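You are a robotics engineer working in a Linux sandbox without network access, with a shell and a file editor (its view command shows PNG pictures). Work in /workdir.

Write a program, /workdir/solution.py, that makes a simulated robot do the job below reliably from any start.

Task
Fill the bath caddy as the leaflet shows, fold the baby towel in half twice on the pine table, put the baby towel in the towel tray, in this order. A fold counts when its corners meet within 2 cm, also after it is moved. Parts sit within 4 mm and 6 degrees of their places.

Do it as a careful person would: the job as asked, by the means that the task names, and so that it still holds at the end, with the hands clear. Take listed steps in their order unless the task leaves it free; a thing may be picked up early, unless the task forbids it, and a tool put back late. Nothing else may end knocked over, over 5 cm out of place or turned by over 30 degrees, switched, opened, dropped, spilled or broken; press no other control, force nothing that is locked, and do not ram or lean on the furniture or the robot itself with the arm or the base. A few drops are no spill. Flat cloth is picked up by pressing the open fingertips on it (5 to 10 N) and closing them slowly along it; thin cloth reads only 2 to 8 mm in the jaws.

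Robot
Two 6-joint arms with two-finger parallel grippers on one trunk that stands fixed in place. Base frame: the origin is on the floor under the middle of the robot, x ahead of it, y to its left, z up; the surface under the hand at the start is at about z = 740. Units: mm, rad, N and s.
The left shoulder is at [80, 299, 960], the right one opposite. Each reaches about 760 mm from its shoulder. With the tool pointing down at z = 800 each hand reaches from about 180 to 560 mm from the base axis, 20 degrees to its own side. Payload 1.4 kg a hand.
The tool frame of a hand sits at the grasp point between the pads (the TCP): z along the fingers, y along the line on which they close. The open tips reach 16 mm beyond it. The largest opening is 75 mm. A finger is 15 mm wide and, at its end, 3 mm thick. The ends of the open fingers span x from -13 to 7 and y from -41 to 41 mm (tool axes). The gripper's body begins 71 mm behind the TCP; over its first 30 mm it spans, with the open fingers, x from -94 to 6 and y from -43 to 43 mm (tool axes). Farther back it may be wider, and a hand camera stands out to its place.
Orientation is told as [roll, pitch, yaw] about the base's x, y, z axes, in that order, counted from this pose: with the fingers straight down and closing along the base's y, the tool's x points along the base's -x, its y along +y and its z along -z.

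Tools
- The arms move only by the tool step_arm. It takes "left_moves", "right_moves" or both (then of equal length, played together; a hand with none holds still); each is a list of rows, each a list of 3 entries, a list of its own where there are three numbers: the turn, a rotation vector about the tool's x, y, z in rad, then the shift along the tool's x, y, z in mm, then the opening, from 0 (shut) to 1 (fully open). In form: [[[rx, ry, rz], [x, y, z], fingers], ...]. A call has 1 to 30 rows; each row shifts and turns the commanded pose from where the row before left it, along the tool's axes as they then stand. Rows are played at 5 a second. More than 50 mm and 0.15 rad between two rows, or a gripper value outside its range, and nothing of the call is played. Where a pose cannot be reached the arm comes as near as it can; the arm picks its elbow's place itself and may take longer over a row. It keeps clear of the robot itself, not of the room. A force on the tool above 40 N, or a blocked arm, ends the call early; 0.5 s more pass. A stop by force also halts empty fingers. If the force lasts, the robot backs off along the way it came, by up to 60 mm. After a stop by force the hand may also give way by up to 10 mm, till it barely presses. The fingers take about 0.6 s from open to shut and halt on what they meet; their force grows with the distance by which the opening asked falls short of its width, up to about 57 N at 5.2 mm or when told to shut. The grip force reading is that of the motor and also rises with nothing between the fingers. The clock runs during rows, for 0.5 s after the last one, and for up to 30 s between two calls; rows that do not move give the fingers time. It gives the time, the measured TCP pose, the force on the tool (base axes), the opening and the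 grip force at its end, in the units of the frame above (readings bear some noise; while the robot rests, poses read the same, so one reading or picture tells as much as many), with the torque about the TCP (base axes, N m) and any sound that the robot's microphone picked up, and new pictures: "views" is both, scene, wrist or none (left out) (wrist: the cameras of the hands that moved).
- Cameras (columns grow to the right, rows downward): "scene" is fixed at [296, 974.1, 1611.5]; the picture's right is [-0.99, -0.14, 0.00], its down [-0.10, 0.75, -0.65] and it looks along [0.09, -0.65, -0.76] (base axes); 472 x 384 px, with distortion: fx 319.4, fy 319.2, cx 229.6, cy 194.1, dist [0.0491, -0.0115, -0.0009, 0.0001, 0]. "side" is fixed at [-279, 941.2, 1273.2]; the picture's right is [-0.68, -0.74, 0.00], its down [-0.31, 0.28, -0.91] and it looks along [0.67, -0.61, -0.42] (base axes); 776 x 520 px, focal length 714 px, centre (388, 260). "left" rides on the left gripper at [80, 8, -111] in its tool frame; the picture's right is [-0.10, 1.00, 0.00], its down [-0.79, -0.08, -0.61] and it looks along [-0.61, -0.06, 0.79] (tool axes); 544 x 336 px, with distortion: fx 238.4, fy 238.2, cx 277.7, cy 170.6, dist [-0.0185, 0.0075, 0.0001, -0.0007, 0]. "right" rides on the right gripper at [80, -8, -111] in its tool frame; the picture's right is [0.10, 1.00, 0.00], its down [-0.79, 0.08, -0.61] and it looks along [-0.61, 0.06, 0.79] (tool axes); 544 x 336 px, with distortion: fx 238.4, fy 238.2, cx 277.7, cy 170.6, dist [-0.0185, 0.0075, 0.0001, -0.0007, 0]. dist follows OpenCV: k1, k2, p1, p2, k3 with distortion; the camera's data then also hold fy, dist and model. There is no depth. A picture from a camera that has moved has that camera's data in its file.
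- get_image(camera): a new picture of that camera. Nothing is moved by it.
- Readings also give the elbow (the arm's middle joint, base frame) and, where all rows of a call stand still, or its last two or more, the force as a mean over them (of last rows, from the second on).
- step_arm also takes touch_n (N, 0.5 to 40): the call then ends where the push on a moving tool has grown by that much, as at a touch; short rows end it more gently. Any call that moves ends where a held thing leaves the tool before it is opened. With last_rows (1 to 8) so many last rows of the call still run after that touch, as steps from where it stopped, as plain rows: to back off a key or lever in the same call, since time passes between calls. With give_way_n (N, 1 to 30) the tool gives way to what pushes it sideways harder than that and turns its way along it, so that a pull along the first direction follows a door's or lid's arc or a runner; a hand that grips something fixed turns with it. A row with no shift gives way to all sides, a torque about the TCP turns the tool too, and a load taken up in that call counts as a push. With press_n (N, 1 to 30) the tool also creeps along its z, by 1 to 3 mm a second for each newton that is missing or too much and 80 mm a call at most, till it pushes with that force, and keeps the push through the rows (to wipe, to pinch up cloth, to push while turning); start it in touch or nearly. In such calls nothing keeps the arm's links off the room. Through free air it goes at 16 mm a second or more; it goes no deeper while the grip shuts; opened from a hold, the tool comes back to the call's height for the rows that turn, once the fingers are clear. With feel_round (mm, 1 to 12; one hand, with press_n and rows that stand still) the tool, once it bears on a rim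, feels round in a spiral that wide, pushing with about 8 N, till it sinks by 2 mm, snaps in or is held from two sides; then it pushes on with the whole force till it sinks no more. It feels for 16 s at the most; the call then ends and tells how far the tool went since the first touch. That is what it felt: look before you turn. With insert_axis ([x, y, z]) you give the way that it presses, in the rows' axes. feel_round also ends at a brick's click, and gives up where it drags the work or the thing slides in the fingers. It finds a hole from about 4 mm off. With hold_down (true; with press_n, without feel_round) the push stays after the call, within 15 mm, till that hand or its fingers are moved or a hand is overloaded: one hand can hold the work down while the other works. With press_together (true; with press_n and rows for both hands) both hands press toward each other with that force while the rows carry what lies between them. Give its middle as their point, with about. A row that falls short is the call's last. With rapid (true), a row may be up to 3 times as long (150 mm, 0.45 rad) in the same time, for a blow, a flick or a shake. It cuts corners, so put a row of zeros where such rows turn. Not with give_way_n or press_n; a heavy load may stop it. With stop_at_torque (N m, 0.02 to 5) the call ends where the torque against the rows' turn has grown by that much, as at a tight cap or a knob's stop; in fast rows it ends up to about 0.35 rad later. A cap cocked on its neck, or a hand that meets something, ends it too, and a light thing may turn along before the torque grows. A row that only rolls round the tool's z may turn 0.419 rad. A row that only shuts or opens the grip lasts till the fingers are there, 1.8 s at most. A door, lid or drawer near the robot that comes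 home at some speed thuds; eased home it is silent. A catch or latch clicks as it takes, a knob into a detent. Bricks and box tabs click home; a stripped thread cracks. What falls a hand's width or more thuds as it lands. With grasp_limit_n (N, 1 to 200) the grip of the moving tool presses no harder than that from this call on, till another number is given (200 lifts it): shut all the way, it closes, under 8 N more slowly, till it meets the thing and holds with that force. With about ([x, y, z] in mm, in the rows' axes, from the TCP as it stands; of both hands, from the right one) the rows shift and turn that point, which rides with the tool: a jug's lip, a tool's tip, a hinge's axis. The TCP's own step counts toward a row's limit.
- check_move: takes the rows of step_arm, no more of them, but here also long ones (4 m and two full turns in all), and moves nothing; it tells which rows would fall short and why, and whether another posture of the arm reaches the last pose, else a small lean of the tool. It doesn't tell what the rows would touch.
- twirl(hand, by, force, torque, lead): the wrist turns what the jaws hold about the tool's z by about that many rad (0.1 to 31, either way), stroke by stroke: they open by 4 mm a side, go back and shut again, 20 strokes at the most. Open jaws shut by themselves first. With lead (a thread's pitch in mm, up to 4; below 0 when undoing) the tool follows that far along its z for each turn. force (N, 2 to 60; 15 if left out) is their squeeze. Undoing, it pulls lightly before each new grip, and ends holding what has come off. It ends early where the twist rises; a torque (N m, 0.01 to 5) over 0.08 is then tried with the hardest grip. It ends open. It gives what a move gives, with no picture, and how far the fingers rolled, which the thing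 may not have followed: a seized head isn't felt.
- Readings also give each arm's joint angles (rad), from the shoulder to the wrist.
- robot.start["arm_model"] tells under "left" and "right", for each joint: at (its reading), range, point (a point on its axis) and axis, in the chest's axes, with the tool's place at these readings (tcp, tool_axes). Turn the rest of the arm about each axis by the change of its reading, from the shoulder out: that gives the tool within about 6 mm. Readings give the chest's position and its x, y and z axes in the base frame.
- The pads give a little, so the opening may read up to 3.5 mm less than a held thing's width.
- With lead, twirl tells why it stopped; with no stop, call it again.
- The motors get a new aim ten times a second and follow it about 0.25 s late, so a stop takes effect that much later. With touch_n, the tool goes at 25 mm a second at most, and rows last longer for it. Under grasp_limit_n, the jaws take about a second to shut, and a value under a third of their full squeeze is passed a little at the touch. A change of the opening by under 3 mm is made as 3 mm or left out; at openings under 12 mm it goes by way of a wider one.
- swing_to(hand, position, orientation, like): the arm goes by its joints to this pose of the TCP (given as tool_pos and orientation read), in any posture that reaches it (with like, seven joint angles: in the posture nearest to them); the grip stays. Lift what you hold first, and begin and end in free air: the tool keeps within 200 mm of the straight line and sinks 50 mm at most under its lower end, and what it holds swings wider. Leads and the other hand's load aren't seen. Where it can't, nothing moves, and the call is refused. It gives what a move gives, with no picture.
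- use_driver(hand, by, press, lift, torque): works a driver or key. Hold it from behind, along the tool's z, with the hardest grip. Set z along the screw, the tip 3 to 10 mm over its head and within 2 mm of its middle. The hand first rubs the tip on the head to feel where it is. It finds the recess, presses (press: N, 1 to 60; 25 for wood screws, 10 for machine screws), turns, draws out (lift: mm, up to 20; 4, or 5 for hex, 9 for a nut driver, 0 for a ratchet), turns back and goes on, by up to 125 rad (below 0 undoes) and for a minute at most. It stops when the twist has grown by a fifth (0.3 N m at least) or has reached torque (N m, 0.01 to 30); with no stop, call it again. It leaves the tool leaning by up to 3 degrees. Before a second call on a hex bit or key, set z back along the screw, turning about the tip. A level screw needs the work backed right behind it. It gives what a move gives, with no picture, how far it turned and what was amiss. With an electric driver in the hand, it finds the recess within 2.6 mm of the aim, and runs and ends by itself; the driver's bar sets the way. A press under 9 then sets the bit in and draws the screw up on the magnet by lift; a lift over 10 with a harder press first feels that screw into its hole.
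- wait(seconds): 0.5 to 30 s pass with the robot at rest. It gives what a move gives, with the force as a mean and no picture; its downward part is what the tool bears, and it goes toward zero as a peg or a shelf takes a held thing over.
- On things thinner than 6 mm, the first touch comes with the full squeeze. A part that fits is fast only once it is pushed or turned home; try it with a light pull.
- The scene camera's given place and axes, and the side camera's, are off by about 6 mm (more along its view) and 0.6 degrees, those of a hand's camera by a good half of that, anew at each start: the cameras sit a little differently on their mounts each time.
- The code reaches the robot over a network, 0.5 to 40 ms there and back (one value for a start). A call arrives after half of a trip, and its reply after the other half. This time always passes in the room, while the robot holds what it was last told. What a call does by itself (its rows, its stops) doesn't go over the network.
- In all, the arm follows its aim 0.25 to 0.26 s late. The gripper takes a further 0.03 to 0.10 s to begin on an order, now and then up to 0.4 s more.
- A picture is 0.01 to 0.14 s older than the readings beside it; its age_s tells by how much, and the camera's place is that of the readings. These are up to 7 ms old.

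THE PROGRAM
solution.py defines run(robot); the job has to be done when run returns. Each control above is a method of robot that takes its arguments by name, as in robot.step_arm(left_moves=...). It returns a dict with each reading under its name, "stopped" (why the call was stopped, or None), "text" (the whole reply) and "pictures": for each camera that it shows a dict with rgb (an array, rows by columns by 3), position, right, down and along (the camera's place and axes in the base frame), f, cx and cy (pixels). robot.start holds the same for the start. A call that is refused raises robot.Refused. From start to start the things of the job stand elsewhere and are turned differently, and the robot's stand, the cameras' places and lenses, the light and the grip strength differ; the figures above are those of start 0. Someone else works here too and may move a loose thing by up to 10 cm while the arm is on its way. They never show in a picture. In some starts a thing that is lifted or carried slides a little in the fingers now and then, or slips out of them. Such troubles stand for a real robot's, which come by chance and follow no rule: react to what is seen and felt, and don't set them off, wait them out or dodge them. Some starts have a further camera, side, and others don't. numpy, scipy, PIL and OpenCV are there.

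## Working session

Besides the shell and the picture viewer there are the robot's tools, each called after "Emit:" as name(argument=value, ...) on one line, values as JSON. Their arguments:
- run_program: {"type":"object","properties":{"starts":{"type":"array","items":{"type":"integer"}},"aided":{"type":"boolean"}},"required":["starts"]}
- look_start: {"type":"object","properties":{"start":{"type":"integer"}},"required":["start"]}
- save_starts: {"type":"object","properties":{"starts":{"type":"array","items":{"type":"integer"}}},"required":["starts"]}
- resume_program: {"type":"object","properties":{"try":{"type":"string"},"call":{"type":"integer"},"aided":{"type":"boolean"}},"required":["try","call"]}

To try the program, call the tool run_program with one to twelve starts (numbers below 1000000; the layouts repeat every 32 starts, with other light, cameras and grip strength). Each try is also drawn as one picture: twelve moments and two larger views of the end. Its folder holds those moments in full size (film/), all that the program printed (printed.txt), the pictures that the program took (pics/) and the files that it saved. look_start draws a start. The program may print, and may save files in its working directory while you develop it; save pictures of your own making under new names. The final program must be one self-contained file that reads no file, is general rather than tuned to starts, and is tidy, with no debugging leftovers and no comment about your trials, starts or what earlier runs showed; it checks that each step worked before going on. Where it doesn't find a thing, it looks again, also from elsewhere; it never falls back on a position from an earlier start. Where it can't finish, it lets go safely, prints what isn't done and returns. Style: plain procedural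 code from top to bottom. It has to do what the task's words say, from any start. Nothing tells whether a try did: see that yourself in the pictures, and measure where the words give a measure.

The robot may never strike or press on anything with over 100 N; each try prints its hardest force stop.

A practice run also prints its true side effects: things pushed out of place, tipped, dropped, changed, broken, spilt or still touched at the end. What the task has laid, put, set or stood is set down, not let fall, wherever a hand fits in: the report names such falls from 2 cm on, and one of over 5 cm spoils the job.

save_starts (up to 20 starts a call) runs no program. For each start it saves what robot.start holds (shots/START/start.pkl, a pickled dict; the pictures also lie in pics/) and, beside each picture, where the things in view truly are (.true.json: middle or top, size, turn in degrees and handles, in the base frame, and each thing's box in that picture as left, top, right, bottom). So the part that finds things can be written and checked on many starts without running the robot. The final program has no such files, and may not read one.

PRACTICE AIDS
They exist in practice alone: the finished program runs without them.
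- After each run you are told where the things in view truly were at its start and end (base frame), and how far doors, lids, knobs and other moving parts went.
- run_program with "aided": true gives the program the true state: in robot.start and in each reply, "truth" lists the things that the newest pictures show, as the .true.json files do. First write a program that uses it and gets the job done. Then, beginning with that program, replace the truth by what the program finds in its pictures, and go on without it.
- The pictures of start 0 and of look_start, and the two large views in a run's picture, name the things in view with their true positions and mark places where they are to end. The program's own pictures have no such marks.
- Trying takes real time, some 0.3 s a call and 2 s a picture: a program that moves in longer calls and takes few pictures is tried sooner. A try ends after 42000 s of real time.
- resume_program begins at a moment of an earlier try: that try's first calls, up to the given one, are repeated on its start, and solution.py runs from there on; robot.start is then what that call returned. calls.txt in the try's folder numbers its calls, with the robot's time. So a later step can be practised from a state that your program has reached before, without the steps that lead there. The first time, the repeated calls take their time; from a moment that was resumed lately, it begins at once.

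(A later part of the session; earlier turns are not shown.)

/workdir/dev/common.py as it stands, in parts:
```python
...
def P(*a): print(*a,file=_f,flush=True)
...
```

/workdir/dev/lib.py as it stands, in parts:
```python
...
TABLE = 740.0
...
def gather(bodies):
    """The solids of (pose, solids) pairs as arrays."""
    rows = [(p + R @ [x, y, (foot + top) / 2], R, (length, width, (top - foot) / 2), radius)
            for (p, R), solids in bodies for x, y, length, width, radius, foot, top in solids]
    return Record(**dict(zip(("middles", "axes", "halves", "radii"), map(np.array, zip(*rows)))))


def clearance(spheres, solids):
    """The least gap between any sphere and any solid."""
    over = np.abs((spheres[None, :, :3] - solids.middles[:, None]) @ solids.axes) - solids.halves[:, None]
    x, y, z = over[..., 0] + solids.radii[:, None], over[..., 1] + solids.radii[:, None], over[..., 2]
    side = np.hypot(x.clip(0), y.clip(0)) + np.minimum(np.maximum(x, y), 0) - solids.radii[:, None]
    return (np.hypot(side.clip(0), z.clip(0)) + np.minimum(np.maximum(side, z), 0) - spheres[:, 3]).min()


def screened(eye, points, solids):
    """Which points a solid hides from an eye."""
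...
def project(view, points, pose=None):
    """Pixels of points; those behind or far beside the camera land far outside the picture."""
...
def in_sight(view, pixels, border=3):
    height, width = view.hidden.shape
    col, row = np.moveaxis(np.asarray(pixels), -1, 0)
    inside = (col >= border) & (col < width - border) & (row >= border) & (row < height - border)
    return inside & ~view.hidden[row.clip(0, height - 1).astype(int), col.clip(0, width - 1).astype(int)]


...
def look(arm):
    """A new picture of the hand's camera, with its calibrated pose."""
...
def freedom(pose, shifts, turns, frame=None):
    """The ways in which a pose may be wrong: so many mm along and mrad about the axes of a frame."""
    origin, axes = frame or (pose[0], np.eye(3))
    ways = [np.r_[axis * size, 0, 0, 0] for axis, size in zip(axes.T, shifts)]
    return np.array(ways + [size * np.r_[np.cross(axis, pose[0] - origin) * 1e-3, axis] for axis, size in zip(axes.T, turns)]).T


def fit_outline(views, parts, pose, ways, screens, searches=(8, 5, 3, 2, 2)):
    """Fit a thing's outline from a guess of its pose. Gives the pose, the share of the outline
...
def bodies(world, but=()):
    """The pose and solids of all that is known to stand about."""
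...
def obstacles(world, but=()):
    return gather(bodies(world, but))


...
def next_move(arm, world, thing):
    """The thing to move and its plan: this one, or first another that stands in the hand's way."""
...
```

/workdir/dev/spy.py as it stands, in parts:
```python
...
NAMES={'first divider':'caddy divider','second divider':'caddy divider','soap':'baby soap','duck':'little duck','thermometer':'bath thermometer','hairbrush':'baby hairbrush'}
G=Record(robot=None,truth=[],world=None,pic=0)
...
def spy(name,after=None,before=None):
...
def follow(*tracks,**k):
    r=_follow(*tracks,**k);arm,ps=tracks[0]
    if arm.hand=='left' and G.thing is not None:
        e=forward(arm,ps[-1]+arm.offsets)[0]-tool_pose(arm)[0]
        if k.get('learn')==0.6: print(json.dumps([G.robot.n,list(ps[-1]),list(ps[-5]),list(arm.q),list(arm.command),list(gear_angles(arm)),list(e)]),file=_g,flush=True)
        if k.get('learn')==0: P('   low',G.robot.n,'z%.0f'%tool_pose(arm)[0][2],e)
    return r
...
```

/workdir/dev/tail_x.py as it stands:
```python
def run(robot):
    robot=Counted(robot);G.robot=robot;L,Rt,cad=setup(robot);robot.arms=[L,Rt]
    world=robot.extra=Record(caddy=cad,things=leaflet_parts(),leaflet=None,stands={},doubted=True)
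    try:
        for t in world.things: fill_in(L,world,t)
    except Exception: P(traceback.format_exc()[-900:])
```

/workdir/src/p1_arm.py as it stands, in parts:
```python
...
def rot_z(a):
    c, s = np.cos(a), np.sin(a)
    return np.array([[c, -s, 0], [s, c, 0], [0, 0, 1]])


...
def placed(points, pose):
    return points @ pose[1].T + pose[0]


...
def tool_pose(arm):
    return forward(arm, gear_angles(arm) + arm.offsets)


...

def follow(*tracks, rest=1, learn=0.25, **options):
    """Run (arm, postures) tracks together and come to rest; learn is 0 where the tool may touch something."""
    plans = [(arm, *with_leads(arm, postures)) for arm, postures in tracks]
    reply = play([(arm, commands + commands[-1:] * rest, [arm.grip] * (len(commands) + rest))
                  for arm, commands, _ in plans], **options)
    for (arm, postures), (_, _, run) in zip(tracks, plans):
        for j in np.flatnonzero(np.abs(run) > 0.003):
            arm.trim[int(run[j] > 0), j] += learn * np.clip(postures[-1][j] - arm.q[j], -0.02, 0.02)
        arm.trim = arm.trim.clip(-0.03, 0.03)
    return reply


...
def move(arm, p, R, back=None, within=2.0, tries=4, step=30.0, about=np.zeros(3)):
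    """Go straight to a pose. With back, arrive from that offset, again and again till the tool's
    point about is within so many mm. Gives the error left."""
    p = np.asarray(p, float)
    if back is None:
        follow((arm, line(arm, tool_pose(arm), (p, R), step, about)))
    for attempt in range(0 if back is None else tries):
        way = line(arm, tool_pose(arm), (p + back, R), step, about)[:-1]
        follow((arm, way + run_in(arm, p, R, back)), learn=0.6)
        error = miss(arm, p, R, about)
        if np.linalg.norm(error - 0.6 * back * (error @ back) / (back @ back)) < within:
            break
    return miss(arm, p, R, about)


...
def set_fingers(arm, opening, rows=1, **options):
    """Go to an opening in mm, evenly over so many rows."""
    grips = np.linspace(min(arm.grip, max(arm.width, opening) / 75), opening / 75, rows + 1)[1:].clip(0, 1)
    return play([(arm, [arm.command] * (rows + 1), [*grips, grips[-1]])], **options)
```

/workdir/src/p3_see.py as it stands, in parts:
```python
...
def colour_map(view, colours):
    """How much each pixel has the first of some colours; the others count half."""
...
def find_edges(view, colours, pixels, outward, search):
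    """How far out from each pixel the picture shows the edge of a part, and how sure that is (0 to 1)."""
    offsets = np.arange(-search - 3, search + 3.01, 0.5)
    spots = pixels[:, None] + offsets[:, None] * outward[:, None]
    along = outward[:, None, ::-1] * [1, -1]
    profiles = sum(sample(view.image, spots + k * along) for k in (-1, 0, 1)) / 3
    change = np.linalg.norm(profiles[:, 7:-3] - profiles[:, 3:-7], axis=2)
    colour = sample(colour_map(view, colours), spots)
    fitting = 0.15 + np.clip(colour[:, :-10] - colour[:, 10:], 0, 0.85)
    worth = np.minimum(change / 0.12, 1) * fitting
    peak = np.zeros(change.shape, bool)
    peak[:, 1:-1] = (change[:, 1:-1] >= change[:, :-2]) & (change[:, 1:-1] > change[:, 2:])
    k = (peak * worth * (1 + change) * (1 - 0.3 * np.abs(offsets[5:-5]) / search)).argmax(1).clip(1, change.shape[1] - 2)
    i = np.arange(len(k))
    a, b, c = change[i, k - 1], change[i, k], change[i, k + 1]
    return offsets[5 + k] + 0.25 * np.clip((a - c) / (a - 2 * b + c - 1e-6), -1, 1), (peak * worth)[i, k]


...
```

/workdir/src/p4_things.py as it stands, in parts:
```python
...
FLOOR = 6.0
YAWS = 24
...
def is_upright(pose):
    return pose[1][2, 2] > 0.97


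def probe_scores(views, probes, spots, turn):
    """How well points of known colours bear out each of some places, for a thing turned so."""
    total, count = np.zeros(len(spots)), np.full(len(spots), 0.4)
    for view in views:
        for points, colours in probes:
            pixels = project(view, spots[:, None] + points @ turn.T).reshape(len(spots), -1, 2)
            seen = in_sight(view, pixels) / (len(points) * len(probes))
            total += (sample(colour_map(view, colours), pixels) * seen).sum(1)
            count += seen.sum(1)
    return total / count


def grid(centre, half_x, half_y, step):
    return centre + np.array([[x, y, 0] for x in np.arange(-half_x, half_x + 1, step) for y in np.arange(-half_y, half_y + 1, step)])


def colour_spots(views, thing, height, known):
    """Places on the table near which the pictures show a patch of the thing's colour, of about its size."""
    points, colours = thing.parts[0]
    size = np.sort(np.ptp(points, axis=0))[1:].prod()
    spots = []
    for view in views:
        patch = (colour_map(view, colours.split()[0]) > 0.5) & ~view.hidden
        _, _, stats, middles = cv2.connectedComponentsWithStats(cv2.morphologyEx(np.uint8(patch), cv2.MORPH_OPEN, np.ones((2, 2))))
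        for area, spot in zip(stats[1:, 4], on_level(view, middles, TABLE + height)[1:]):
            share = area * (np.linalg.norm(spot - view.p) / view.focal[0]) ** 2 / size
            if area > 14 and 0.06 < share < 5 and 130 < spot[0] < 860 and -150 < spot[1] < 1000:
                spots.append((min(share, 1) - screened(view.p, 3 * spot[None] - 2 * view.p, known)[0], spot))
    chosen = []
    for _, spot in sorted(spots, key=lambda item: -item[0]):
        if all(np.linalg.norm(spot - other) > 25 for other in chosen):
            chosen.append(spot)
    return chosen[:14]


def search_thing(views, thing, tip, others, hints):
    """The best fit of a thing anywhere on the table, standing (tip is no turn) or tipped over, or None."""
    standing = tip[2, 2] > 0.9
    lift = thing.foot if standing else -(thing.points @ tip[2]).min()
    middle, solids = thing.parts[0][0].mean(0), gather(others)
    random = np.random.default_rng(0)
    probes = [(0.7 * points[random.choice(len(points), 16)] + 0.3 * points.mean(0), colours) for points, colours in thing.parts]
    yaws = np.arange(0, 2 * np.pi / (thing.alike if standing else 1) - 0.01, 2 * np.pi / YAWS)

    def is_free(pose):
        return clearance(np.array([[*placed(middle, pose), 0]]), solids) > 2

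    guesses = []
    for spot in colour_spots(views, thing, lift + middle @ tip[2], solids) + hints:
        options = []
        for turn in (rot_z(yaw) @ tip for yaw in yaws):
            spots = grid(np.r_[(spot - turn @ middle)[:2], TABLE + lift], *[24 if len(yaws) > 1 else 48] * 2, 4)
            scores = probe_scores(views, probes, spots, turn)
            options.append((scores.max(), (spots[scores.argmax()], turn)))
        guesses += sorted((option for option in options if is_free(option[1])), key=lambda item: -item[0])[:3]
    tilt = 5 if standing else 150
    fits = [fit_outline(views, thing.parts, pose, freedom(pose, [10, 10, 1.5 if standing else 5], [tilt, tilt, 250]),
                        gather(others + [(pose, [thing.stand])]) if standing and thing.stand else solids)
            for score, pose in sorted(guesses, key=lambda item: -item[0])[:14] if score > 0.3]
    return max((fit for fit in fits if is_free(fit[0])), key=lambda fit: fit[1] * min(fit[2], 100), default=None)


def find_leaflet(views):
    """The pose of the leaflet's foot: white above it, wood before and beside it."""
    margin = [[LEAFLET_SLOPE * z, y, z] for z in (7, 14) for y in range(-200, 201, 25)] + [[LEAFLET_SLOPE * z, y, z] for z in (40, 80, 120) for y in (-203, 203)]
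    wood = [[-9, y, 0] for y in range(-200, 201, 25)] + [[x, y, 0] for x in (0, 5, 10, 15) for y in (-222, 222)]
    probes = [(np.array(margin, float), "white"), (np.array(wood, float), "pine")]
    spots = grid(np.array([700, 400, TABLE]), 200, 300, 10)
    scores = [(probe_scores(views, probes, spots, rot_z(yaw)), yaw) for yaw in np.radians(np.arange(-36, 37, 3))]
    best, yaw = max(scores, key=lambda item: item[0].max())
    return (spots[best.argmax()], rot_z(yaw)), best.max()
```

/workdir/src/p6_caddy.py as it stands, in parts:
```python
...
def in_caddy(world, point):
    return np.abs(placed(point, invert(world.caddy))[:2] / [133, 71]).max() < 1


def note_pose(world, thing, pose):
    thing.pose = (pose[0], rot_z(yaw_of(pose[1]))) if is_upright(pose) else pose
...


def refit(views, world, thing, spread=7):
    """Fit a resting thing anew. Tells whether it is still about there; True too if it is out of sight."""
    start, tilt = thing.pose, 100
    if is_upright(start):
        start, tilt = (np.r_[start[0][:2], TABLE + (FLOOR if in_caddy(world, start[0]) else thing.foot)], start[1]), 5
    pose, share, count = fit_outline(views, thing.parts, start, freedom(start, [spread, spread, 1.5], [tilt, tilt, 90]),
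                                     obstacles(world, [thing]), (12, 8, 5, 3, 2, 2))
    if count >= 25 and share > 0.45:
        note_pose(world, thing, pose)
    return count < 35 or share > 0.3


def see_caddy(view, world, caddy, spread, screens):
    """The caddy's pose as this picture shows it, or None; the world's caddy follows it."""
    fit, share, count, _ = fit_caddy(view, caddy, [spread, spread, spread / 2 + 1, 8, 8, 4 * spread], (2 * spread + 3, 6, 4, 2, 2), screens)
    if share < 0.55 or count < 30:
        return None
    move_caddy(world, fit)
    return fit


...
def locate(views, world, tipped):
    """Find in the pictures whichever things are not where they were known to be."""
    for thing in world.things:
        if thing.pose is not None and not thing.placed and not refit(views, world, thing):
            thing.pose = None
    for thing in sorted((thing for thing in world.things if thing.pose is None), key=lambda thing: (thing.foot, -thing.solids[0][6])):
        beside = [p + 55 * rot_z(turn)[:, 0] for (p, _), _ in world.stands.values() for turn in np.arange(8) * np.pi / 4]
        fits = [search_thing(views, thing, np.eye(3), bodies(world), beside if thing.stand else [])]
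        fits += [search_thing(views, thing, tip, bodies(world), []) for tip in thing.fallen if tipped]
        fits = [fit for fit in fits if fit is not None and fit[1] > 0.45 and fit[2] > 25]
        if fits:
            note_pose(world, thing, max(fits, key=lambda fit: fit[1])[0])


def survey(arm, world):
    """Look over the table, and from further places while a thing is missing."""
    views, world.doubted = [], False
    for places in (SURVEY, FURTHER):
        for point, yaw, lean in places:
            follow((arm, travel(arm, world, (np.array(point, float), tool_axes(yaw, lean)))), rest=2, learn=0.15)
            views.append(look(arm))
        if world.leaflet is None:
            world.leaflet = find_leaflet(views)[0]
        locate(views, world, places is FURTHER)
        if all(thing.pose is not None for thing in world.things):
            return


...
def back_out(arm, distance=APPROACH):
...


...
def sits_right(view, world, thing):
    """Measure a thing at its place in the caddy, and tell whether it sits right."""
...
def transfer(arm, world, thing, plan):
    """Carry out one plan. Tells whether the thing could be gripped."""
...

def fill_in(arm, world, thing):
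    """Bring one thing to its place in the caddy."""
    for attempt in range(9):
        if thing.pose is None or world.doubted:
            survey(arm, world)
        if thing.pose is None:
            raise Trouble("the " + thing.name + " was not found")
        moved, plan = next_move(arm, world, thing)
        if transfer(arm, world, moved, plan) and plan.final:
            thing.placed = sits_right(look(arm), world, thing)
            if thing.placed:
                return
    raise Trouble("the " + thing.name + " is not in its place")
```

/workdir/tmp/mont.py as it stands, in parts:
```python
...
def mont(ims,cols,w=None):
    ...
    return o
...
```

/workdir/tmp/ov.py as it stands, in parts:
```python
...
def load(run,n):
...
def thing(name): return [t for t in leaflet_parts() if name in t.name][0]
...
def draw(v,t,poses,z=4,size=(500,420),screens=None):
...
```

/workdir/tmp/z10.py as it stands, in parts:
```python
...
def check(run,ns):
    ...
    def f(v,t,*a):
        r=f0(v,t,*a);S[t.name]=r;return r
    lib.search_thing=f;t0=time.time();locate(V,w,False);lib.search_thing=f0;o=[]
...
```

```bash
cd /workdir && python3 - <<'E'
import json,numpy as np
np.set_printoptions(precision=1,suppress=True,linewidth=200)
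for l in open('runs/046_start34/land.txt'):
    n,g,g5,q,c,ga,e=[np.array(x) for x in json.loads(l)]
    print(n,'span',(g-g5)*1e3,'err',(g-q)*1e3,'lead',(c-g)*1e3,e)
E
sed -n 180,196p runs/046_start34/calls.txt | cut -c1-200; grep -A12 "soap mark" runs/046_start34/log.txt
```

```text
119 span [ -5.   19.2  24.2 -43.4  -8.   -8. ] err [-3.4  3.5 -9.4  0.2 -1.1  2.1] lead [ -6.   22.8  22.3 -21.3 -14.7 -14.1] [ 3.4  0.2 -0.1]
120 span [ -5.   19.2  24.2 -43.4  -8.    8. ] err [ 0.5  1.9 -0.5  4.3  0.2 -0.1] lead [ -8.1  24.9  16.7 -21.2 -15.4  14.5] [-0.5 -1.2 -1.2]
123 span [  5.   23.6  16.8 -40.4   8.    8. ] err [-0.8 -1.2  4.8 -3.4  0.8  1.2] lead [  3.8  26.1  16.4 -18.6  15.4  14.4] [-0.4 -0.6 -1.3]
134 span [ -5.   18.   21.1 -39.1  -8.   -8. ] err [ 2.2  0.1  8.9 -9.6 -3.1 -2.1] lead [ -7.1  23.   15.7 -17.2 -15.2 -12.8] [-0.9  0.7 -2.8]
135 span [  5.   18.   21.1 -39.1  -8.   -8. ] err [-1.8 -1.7  1.  -1.5  3.4 -1.3] lead [  3.5  23.   21.  -22.9 -17.1 -14.1] [ 0.4 -0.9 -0.3]
150 span [  5.   22.2  22.3 -44.6   8.   -8. ] err [ 3.3  2.3 -4.9  4.9 -0.3  0.6] lead [  2.8  22.5  19.8 -22.3  15.5 -14.8] [-1.1  1.5 -0.4]
153 span [  5.   26.5  15.6 -42.1   8.    8. ] err [ 0.9 -0.5 -0.2  2.1  1.4 -0.4] lead [  4.8  23.9  16.9 -19.4  15.3  15.4] [-0.8  0.3 -0.4]
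164 span [  5.   18.9  20.6 -39.4  -8.   -8. ] err [ 1.4  6.6 -2.3 -2.4 -0.6  1.9] lead [  5.2  22.3  14.6 -17.6 -15.  -13.6] [ 0.5  1.7 -2.6]
165 span [  5.   18.9  20.6 -39.4  -8.    8. ] err [ 1.2 -0.3  2.8  3.6 -0.9 -1.3] lead [  6.1  26.2  13.3 -19.1 -15.4  15.1] [-1.9  1.9 -0.9]
166 span [  5.   18.9  20.6 -39.4  -8.   -8. ] err [  0.7 -10.9   5.   -5.   -2.5  -0.9] lead [  6.8  26.1  14.9 -16.9 -15.9 -12.5] [1.  1.8 2.1]
167 span [  5.   18.9  20.6 -39.4  -8.   -8. ] err [  1.    5.5 -16.7  -2.    2.8   4.4] lead [  7.2  19.5  17.9 -19.9 -17.4 -13. ] [5.7 1.1 0.6]
170 span [  5.   18.9  20.6 -39.5   8.    8. ] err [ 0.4  4.3  5.8  2.9 -0.   1.8] lead [  7.8  22.8   7.9 -21.2  16.1  14.3] [-3.3  1.2 -3.1]
171 span [  5.   18.9  20.6 -39.5  -8.    8. ] err [ 0.7 -2.2  6.2 -4.8 -1.  -1.9] lead [  8.1  25.3  11.4 -19.4 -15.8  15.3] [-0.7  1.7 -1.2]
172 span [  5.   18.9  20.6 -39.5  -8.   -8. ] err [-1.2 -1.3  3.7 -1.2  0.1  0.1] lead [  8.5  24.   15.1 -22.3 -16.4 -10.4] [-0.8  0.7 -0.9]
173 span [ -5.   18.9  20.6 -39.5   8.    8. ] err [ 2.9 -2.9  3.9 -3.  -1.7  2.2] lead [ -4.9  23.2  17.4 -23.   16.1  14.2] [-0.2  1.  -0.4]
188 span [ 12.7  48.   -8.9 -43.    8.   12.3] err [ 3.7  0.5  3.8 -3.   2.2 -2.4] lead [  6.7  18.4 -18.2 -22.1  15.1  15.5] [-1.8  0.6 -1.2]
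191 span [ 12.   49.5 -15.1 -37.9   8.   11.6] err [-0.5  3.2 -4.7  7.2  2.2 -0.7] lead [  8.9  19.3 -15.9 -23.9  16.4  14.1] [-0.3  0.  -0.9]
180 268.2 s wait
181 268.3 s get_image
182 273.1 s step_arm
183 274.1 s wait
184 274.1 s get_image
185 276.3 s step_arm
186 277.4 s wait
187 277.4 s get_image
188 279.6 s step_arm
189 280.6 s wait
190 280.6 s get_image
191 282.8 s step_arm
192 284.9 s step_arm
193 287.5 s step_arm
194 288.2 s swing_to
== soap mark 181
PLAN 181 soap final c4 (0, 0) l0.5 [290.5 628.9 742.7]
  refit 184 soap True s0.91 n66 e5,7,0 y-1 t0/0
  refit 187 soap True s0.94 n69 e6,8,1 y-0 t0/0
  move 188 [-1.8  0.6 -1.2]
  refit 190 soap True s0.81 n79 e5,7,1 y0 t0/0
 picked 192 True w 35.8
          ~~~~~~~^^^^^^^^^^^
  File "solution.py", line 1444, in g
    r=f(*a,**k)
  File "solution.py", line 1372, in fill_in
    if transfer(arm, world, moved, plan) and plan.final:
       ~~~~~~~~^^^^^^^^^^^^^^^^^^^^^^^^^
```

```bash
cd /workdir && python3 - <<'E'
t=open('src/p4_things.py').read()
t=t.replace('''def probe_scores(views, probes, spots, turn):
    """How well points of known colours bear out each of some places, for a thing turned so."""
    total, count = np.zeros(len(spots)), np.full(len(spots), 0.4)
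    for view in views:
        for points, colours in probes:
''','''def probe_scores(views, probes, spots, turn):
    """How well points of known colours bear out each of some places, for a thing turned so."""
    total, count = np.zeros(len(spots)), np.full(len(spots), 0.4)
    for view in views:
        for points, colours in probes:
''')
i=t.index('def search_thing');j=t.index('def find_leaflet')
t=t[:i]+'''def fit_resting(views, thing, pose, spread, screens):
    """Fit a resting thing in each picture. Gives the best picture's pose and share, the most points
    in sight, and how much all the pictures together speak for it."""
    tilt, rise = (5, 1.5) if is_upright(pose) else (120, 4)
    fits = [fit_outline([view], thing.parts, pose, freedom(pose, [spread, spread, rise], [tilt, tilt, 20 * spread]), screens, (12, 8, 5, 3, 2, 2))
            for view in views if in_sight(view, project(view, placed(thing.points, pose))).any()]
    pose, share, _ = max(fits, key=lambda fit: (fit[1] - 0.3) * min(fit[2], 70), default=(pose, 0, 0))
    return Record(pose=pose, share=share, count=max((fit[2] for fit in fits), default=0),
                  support=sum((fit[1] - 0.3) * min(fit[2], 70) for fit in fits))


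def search_thing(views, thing, tip, others, hints):
    """The best fit of a thing anywhere on the table, standing (tip is no turn) or tipped over, or None."""
    standing = tip[2, 2] > 0.9
    lift = thing.foot if standing else -(thing.points @ tip[2]).min()
    middle, solids = thing.parts[0][0].mean(0), gather(others)
    random = np.random.default_rng(0)
    probes = [(0.7 * points[random.choice(len(points), 16)] + 0.3 * points.mean(0), colours) for points, colours in thing.parts]
    yaws = np.arange(0, 2 * np.pi / (thing.alike if standing else 1) - 0.01, 2 * np.pi / YAWS)

    def is_free(pose):
        return clearance(np.array([[*placed(middle, pose), 0]]), solids) > 2

    guesses = []
    for spot, view in colour_spots(views, thing, lift + middle @ tip[2], solids) + [(spot, None) for spot in hints]:
        options = []
        for turn in (rot_z(yaw) @ tip for yaw in yaws):
            spots = grid(np.r_[(spot - turn @ middle)[:2], TABLE + lift], *[21 if len(yaws) > 1 else 48] * 2, 3)
            scores = probe_scores(views, probes, spots, turn) + (probe_scores([view], probes, spots, turn) if view else 0.5)
            options.append((scores.max(), (spots[scores.argmax()], turn)))
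        guesses += sorted((option for option in options if is_free(option[1])), key=lambda item: -item[0])[:3]
    fits = [fit_resting(views, thing, pose, 10, gather(others + [(pose, [thing.stand])]) if standing and thing.stand else solids)
            for score, pose in sorted(guesses, key=lambda item: -item[0])[:14] if score > 0.6]
    return max((fit for fit in fits if is_free(fit.pose) and fit.share > 0.45 and fit.support > 6), key=lambda fit: fit.support, default=None)


'''+t[j:]
t=t.replace("spots.append((min(share, 1) - screened(view.p, 3 * spot[None] - 2 * view.p, known)[0], spot))","spots.append((min(share, 1) - screened(view.p, 3 * spot[None] - 2 * view.p, known)[0], spot, view))")
t=t.replace('''    for _, spot in sorted(spots, key=lambda item: -item[0]):
        if all(np.linalg.norm(spot - other) > 25 for other in chosen):
            chosen.append(spot)''','''    for _, spot, view in sorted(spots, key=lambda item: -item[0]):
        if all(np.linalg.norm(spot - other) > 25 or view is not seen_in for other, seen_in in chosen):
            chosen.append((spot, view))''').replace("return chosen[:14]","return chosen[:18]")
t=t.replace('''"""Places on the table near which the pictures show a patch of the thing's colour, of about its size."""''','''"""Places near which a picture shows a patch of the thing's colour, of about its size, each with that picture."""''')
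open('src/p4_things.py','w').write(t)

s=open('src/p6_caddy.py').read()
i=s.index('def refit');j=s.index('def see_caddy')
s=s[:i]+'''def refit(views, world, thing):
    """Fit a resting thing anew. Tells whether it is still about there; True too if it is out of sight."""
    p, R = thing.pose
    if is_upright(thing.pose):
        p = np.r_[p[:2], TABLE + (FLOOR if in_caddy(world, p) else thing.foot)]
    fit = fit_resting(views, thing, (p, R), 7, obstacles(world, [thing]))
    if fit.count >= 25 and fit.share > 0.45:
        note_pose(world, thing, fit.pose)
    return fit.count < 35 or fit.share > 0.33


'''+s[j:]
i=s.index("        fits = [search_thing(views, thing, np.eye(3)");j=s.index('def survey')
s=s[:i]+'''        fits = [search_thing(views, thing, np.eye(3), bodies(world), beside if thing.stand else [])]
        if tipped or fits[0] is None or fits[0].share < 0.6:
            fits += [search_thing(views, thing, tip, bodies(world), []) for tip in thing.fallen if tipped]
        if any(fits):
            note_pose(world, thing, max(filter(None, fits), key=lambda fit: fit.support).pose)


'''.replace("        if tipped or fits[0] is None or fits[0].share < 0.6:\n            fits +=","        fits +=")+s[j:]
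s=s.replace('''        moved, plan = next_move(arm, world, thing)
        if transfer(arm, world, moved, plan) and plan.final:
            thing.placed = sits_right(look(arm), world, thing)
            if thing.placed:
                return
''','''        moved, plan = next_move(arm, world, thing)
        try:
            if transfer(arm, world, moved, plan) and plan.final:
                thing.placed = sits_right(look(arm), world, thing)
        except Trouble as trouble:
            print("While moving the %s: %s" % (moved.name, trouble))
            recover(arm, world, moved)
        if thing.placed:
            return
''')
s=s.replace('''def fill_in(''','''def recover(arm, world, thing):
    set_fingers(arm, min(arm.width + 6, 75))
    back_out(arm, 40)
    thing.pose, world.doubted = None, True


def fill_in(''')
open('src/p6_caddy.py','w').write(s)
a=open('src/p1_arm.py').read()
a=a.replace("learn=0.6)","learn=0.3)").replace("rest=1, learn=0.25,","rest=1, learn=0.15,")
open('src/p1_arm.py','w').write(a)
d=open('dev/spy.py').read()
d=d.replace("k.get('learn')==0.6","k.get('learn')==0.3")
d+='''
spy('recover',None,lambda arm,world,thing:P('RECOVER',G.robot.n,thing.name,sys.exc_info()[1],tool_pose(arm)[0],[(t['centre'],t.get('tilt')) for t in G.robot.get_image(camera='scene').get('truth',[]) if t['name']==NAMES.get(thing.name,thing.name)]))
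'''
open('dev/spy.py','w').write(d)
z=open('tmp/z10.py').read()
z=z.replace("r=f0(v,t,*a);S[t.name]=r;return r","r=f0(v,t,*a);S[t.name]=r and (r.pose,r.share,r.support);return r")
open('tmp/z10.py','w').write(z)
E
dev/build.sh dev/common.py dev/spy.py dev/tail_x.py; cd tmp; python3 z10.py 045 046_start10 046_start34
```

```text
045 6s first 3 y1 s0.48 n16|secon NONE|soap 1 y1 s0.92 n55|cream 7 s0.80 n97|duck 1 y0 s0.93 n55|bath  5 s0.89 n100|shamp 3 s0.86 n107|body  5 s0.71 n64|massa 2 s0.79 n59|therm 2 s0.81 n31|hairb 2 y8 s0.73 n17
046_start10 6s first 4 y-0 s0.81 n36|secon NONE|soap 1 y0 s0.94 n56|cream 6 s0.82 n92|duck 2 y1 s0.92 n55|bath  4 s0.88 n101|shamp 4 s0.89 n112|body  6 s0.72 n65|massa 3 s0.78 n59|therm 3 s0.81 n30|hairb 1 y10 s0.72 n17
046_start34 6s first 3 y-1 s0.91 n37|secon 3 y-1 s0.89 n36|soap 4 y-1 s0.98 n63|cream 5 s0.88 n80|duck 4 y-2 s0.98 n27|bath  8 s0.86 n94|shamp 5 s1.00 n145|body  5 s0.70 n63|massa 10 s0.94 n56 !!|therm 6 s0.71 n10|hairb 4 y4 s0.84 n25
```

```bash
cd /workdir && python3 - <<'E'
t=open('src/p3_see.py').read()
t=t.replace("np.clip(colour[:, :-10] - colour[:, 10:], 0, 0.85)","np.clip(np.maximum(colour[:, :-10], 0.8 * colour[:, 3:-7]) - colour[:, 10:], 0, 0.85)")
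open('src/p3_see.py','w').write(t)
E
dev/build.sh dev/common.py dev/spy.py dev/tail_x.py; cd tmp; python3 z10.py 045 046_start10; cat > z11.py <<'E'
from ov import *
ims=[]
for n in(57,61):
    v,T=load('045',n);t=thing('first')
    for x in T:
        if 'divider' in x['name']:
            R=rot_z(np.radians(x['yaw']));p=(np.array(x['centre'])-[0,0,23.],R);sc=gather([(p,[t.stand])])
            f=fit_resting([v],t,p,10,sc);print(n,x['centre'],f.share,f.count,f.pose[0]-p[0]);ims.append(draw(v,t,[f.pose],4,(400,330),sc))
    m=colour_map(v,'teal');c=project(v,p[0])[0];ims.append(cv2.cvtColor(cv2.resize(cv2.getRectSubPix(np.uint8(m*255),(100,82),tuple(c)),(400,330)),8))
    print([(s.round(),) for s,_ in colour_spots([v],t,29,None)])
cv2.imwrite('a.png',mont(ims,3))
E
python3 z11.py
```

```text
045 5s first 3 y1 s0.51 n17|secon NONE|soap 1 y1 s0.92 n55|cream 7 s0.80 n98|duck 2 y-2 s0.96 n56|bath  5 s0.89 n100|shamp 3 s0.87 n107|body  5 s0.71 n65|massa 2 s0.79 n59|therm 2 s0.81 n31|hairb 2 y8 s0.73 n17
046_start10 6s first 4 y-0 s0.81 n37|secon NONE|soap 1 y0 s0.94 n56|cream 5 s0.82 n92|duck 2 y1 s0.96 n57|bath  4 s0.88 n101|shamp 4 s0.89 n112|body  6 s0.72 n65|massa 3 s0.78 n59|therm 3 s0.81 n30|hairb 1 y9 s0.72 n17
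57 [318.0, 673.0, 769.0] 0.7773254880538354 39 [-2.44  0.78 -0.73]
57 [325.0, 622.0, 769.0] 0.6736862728762072 43 [-1.22  0.56 -0.36]
[(array([317., 683., 769.]),), (array([326., 632., 769.]),)]
61 [318.0, 673.0, 769.0] 0.6121453949633766 34 [ 1.46  0.89 -0.05]
61 [325.0, 622.0, 769.0] 0.511617994079223 52 [ 1.65 -0.32  0.01]
[]
```

View /workdir/tmp/a.png

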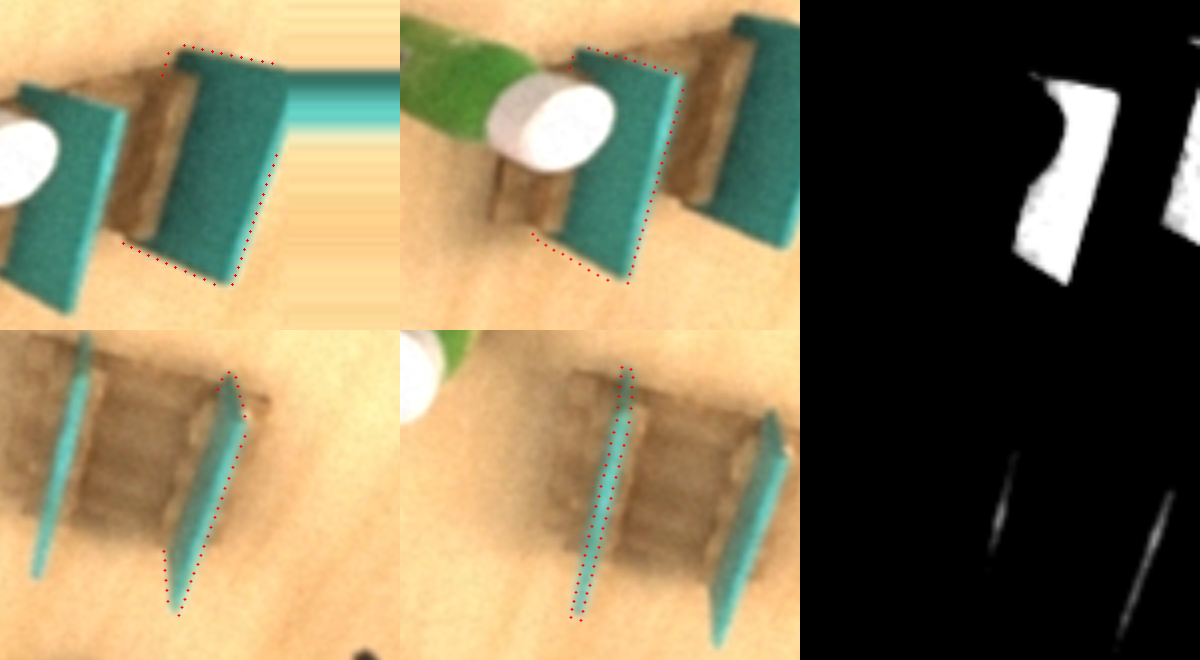

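```bash
cd /workdir && ls -la . src dev tmp | head -150 && wc -l src/*
```

```text
.:
total 120
drwxr-xr-x  9 agent agent  4096 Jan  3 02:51 .
drwxr-xr-x 22 root  root   4096 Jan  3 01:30 ..
drwxr-xr-x  3 agent agent  4096 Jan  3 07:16 dev
drwxr-xr-x  2 agent agent  4096 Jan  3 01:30 pics
drwxr-xr-x 60 agent agent  4096 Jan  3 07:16 runs
drwxr-xr-x 42 agent agent  4096 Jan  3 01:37 shots
-rw-r--r--  1 agent agent 76403 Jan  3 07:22 solution.py
drwxr-xr-x  2 agent agent  4096 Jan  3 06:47 src
drwxr-xr-x  3 agent agent  4096 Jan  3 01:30 start0
drwxr-xr-x  2 agent agent  4096 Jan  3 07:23 tmp

dev:
total 164
drwxr-xr-x 3 agent agent  4096 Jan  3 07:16 .
drwxr-xr-x 9 agent agent  4096 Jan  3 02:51 ..
drwxr-xr-x 2 agent agent  4096 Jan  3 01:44 __pycache__
-rw-r--r-- 1 agent agent  1238 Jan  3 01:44 arm0.py
-rwxr-xr-x 1 agent agent   241 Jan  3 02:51 build.sh
-rw-r--r-- 1 agent agent  5606 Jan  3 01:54 cadfit.py
-rw-r--r-- 1 agent agent  1110 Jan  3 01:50 cam0.py
-rw-r--r-- 1 agent agent 13234 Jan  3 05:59 cloth.py
-rw-r--r-- 1 agent agent  1814 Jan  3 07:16 common.py
-rw-r--r-- 1 agent agent  1848 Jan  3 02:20 errfit.py
-rw-r--r-- 1 agent agent  2054 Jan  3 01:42 kin.py
-rw-r--r-- 1 agent agent 68924 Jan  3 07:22 lib.py
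-rw-r--r-- 1 agent agent  5357 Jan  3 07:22 spy.py
-rw-r--r-- 1 agent agent  1356 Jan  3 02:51 t_cal.py
-rw-r--r-- 1 agent agent  2356 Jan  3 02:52 t_err.py
-rw-r--r-- 1 agent agent  2793 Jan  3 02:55 t_err2.py
-rw-r--r-- 1 agent agent  2137 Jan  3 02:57 t_err3.py
-rw-r--r-- 1 agent agent  2282 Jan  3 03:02 tail_geo.py
-rw-r--r-- 1 agent agent  1241 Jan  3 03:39 tail_nudge.py
-rw-r--r-- 1 agent agent   308 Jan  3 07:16 tail_x.py

src:
total 92
drwxr-xr-x 2 agent agent  4096 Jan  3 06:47 .
drwxr-xr-x 9 agent agent  4096 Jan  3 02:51 ..
-rw-r--r-- 1 agent agent   591 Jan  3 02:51 p0_head.py
-rw-r--r-- 1 agent agent 11680 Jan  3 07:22 p1_arm.py
-rw-r--r-- 1 agent agent  1552 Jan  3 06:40 p1b_solids.py
-rw-r--r-- 1 agent agent 14816 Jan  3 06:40 p2_cam.py
-rw-r--r-- 1 agent agent  8903 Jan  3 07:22 p3_see.py
-rw-r--r-- 1 agent agent  9691 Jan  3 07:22 p4_things.py
-rw-r--r-- 1 agent agent  9909 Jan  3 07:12 p5_plan.py
-rw-r--r-- 1 agent agent 11782 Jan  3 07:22 p6_caddy.py

tmp:
total 101608
drwxr-xr-x 2 agent agent     4096 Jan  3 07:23 .
drwxr-xr-x 9 agent agent     4096 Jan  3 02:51 ..
-rw-r--r-- 1 agent agent   573255 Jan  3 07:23 a.png
-rw-r--r-- 1 agent agent  2390254 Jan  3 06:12 b.png
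-rw-r--r-- 1 agent agent 66647813 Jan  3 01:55 cad.pkl
-rwxr-xr-x 1 agent agent      614 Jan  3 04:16 crop.sh
-rw-r--r-- 1 agent agent     2216 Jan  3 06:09 data.py
-rw-r--r-- 1 agent agent  3003883 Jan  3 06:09 hv16.pkl
-rw-r--r-- 1 agent agent  2487441 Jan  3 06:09 hv18.pkl
-rw-r--r-- 1 agent agent  3088394 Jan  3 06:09 hv31.pkl
-rw-r--r-- 1 agent agent  3009055 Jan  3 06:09 hv34.pkl
-rw-r--r-- 1 agent agent  2726426 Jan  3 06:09 hv35.pkl
-rw-r--r-- 1 agent agent  2723364 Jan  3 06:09 hv38.pkl
-rw-r--r-- 1 agent agent  2479019 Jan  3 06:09 hv40.pkl
-rw-r--r-- 1 agent agent  3411092 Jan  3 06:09 hv43.pkl
-rw-r--r-- 1 agent agent  2471858 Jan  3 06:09 hv44.pkl
-rw-r--r-- 1 agent agent  2722281 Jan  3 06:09 hv52.pkl
-rw-r--r-- 1 agent agent  3195681 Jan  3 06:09 hv53.pkl
-rw-r--r-- 1 agent agent  2932751 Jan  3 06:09 hv60.pkl
-rw-r--r-- 1 agent agent      748 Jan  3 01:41 k0.py
-rwxr-xr-x 1 agent agent      310 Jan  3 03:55 last.sh
-rw-r--r-- 1 agent agent      851 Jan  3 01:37 mont.py
-rw-r--r-- 1 agent agent      348 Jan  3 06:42 o1.txt
-rw-r--r-- 1 agent agent      397 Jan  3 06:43 o2.txt
-rw-r--r-- 1 agent agent     1618 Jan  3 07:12 ov.py
-rw-r--r-- 1 agent agent     4606 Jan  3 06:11 shapefit.py
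-rw-r--r-- 1 agent agent      506 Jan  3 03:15 t1.py
-rw-r--r-- 1 agent agent      675 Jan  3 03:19 t2.py
-rw-r--r-- 1 agent agent      679 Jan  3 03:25 t3.py
-rw-r--r-- 1 agent agent      675 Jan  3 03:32 t4.py
-rw-r--r-- 1 agent agent     1902 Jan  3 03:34 t5.py
-rw-r--r-- 1 agent agent     1506 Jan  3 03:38 t6.py
-rw-r--r-- 1 agent agent      703 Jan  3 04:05 t7.py
-rw-r--r-- 1 agent agent      690 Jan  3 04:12 t8.py
-rw-r--r-- 1 agent agent     1228 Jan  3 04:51 t9.py
-rw-r--r-- 1 agent agent      516 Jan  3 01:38 truth.py
-rw-r--r-- 1 agent agent     1216 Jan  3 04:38 x_diag.py
-rw-r--r-- 1 agent agent     1239 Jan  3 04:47 x_fold1.py
-rw-r--r-- 1 agent agent     1926 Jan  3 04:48 x_fold2.py
-rw-r--r-- 1 agent agent     1166 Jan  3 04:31 x_nearfar.py
-rw-r--r-- 1 agent agent     1213 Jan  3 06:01 z1.py
-rw-r--r-- 1 agent agent     1531 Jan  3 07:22 z10.py
-rw-r--r-- 1 agent agent      626 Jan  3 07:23 z11.py
-rw-r--r-- 1 agent agent     1343 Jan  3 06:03 z2.py
-rw-r--r-- 1 agent agent     1279 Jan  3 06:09 z3.py
-rw-r--r-- 1 agent agent     1249 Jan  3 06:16 z4.py
-rw-r--r-- 1 agent agent      553 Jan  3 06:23 z5.py
-rw-r--r-- 1 agent agent      727 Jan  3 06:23 z6.py
-rw-r--r-- 1 agent agent     1261 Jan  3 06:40 z7.py
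-rw-r--r-- 1 agent agent      811 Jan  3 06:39 z8.py
-rw-r--r-- 1 agent agent      536 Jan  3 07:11 z9.py
   20 src/p0_head.py
  302 src/p1_arm.py
   29 src/p1b_solids.py
  270 src/p2_cam.py
  163 src/p3_see.py
  146 src/p4_things.py
  198 src/p5_plan.py
  265 src/p6_caddy.py
 1393 total
```

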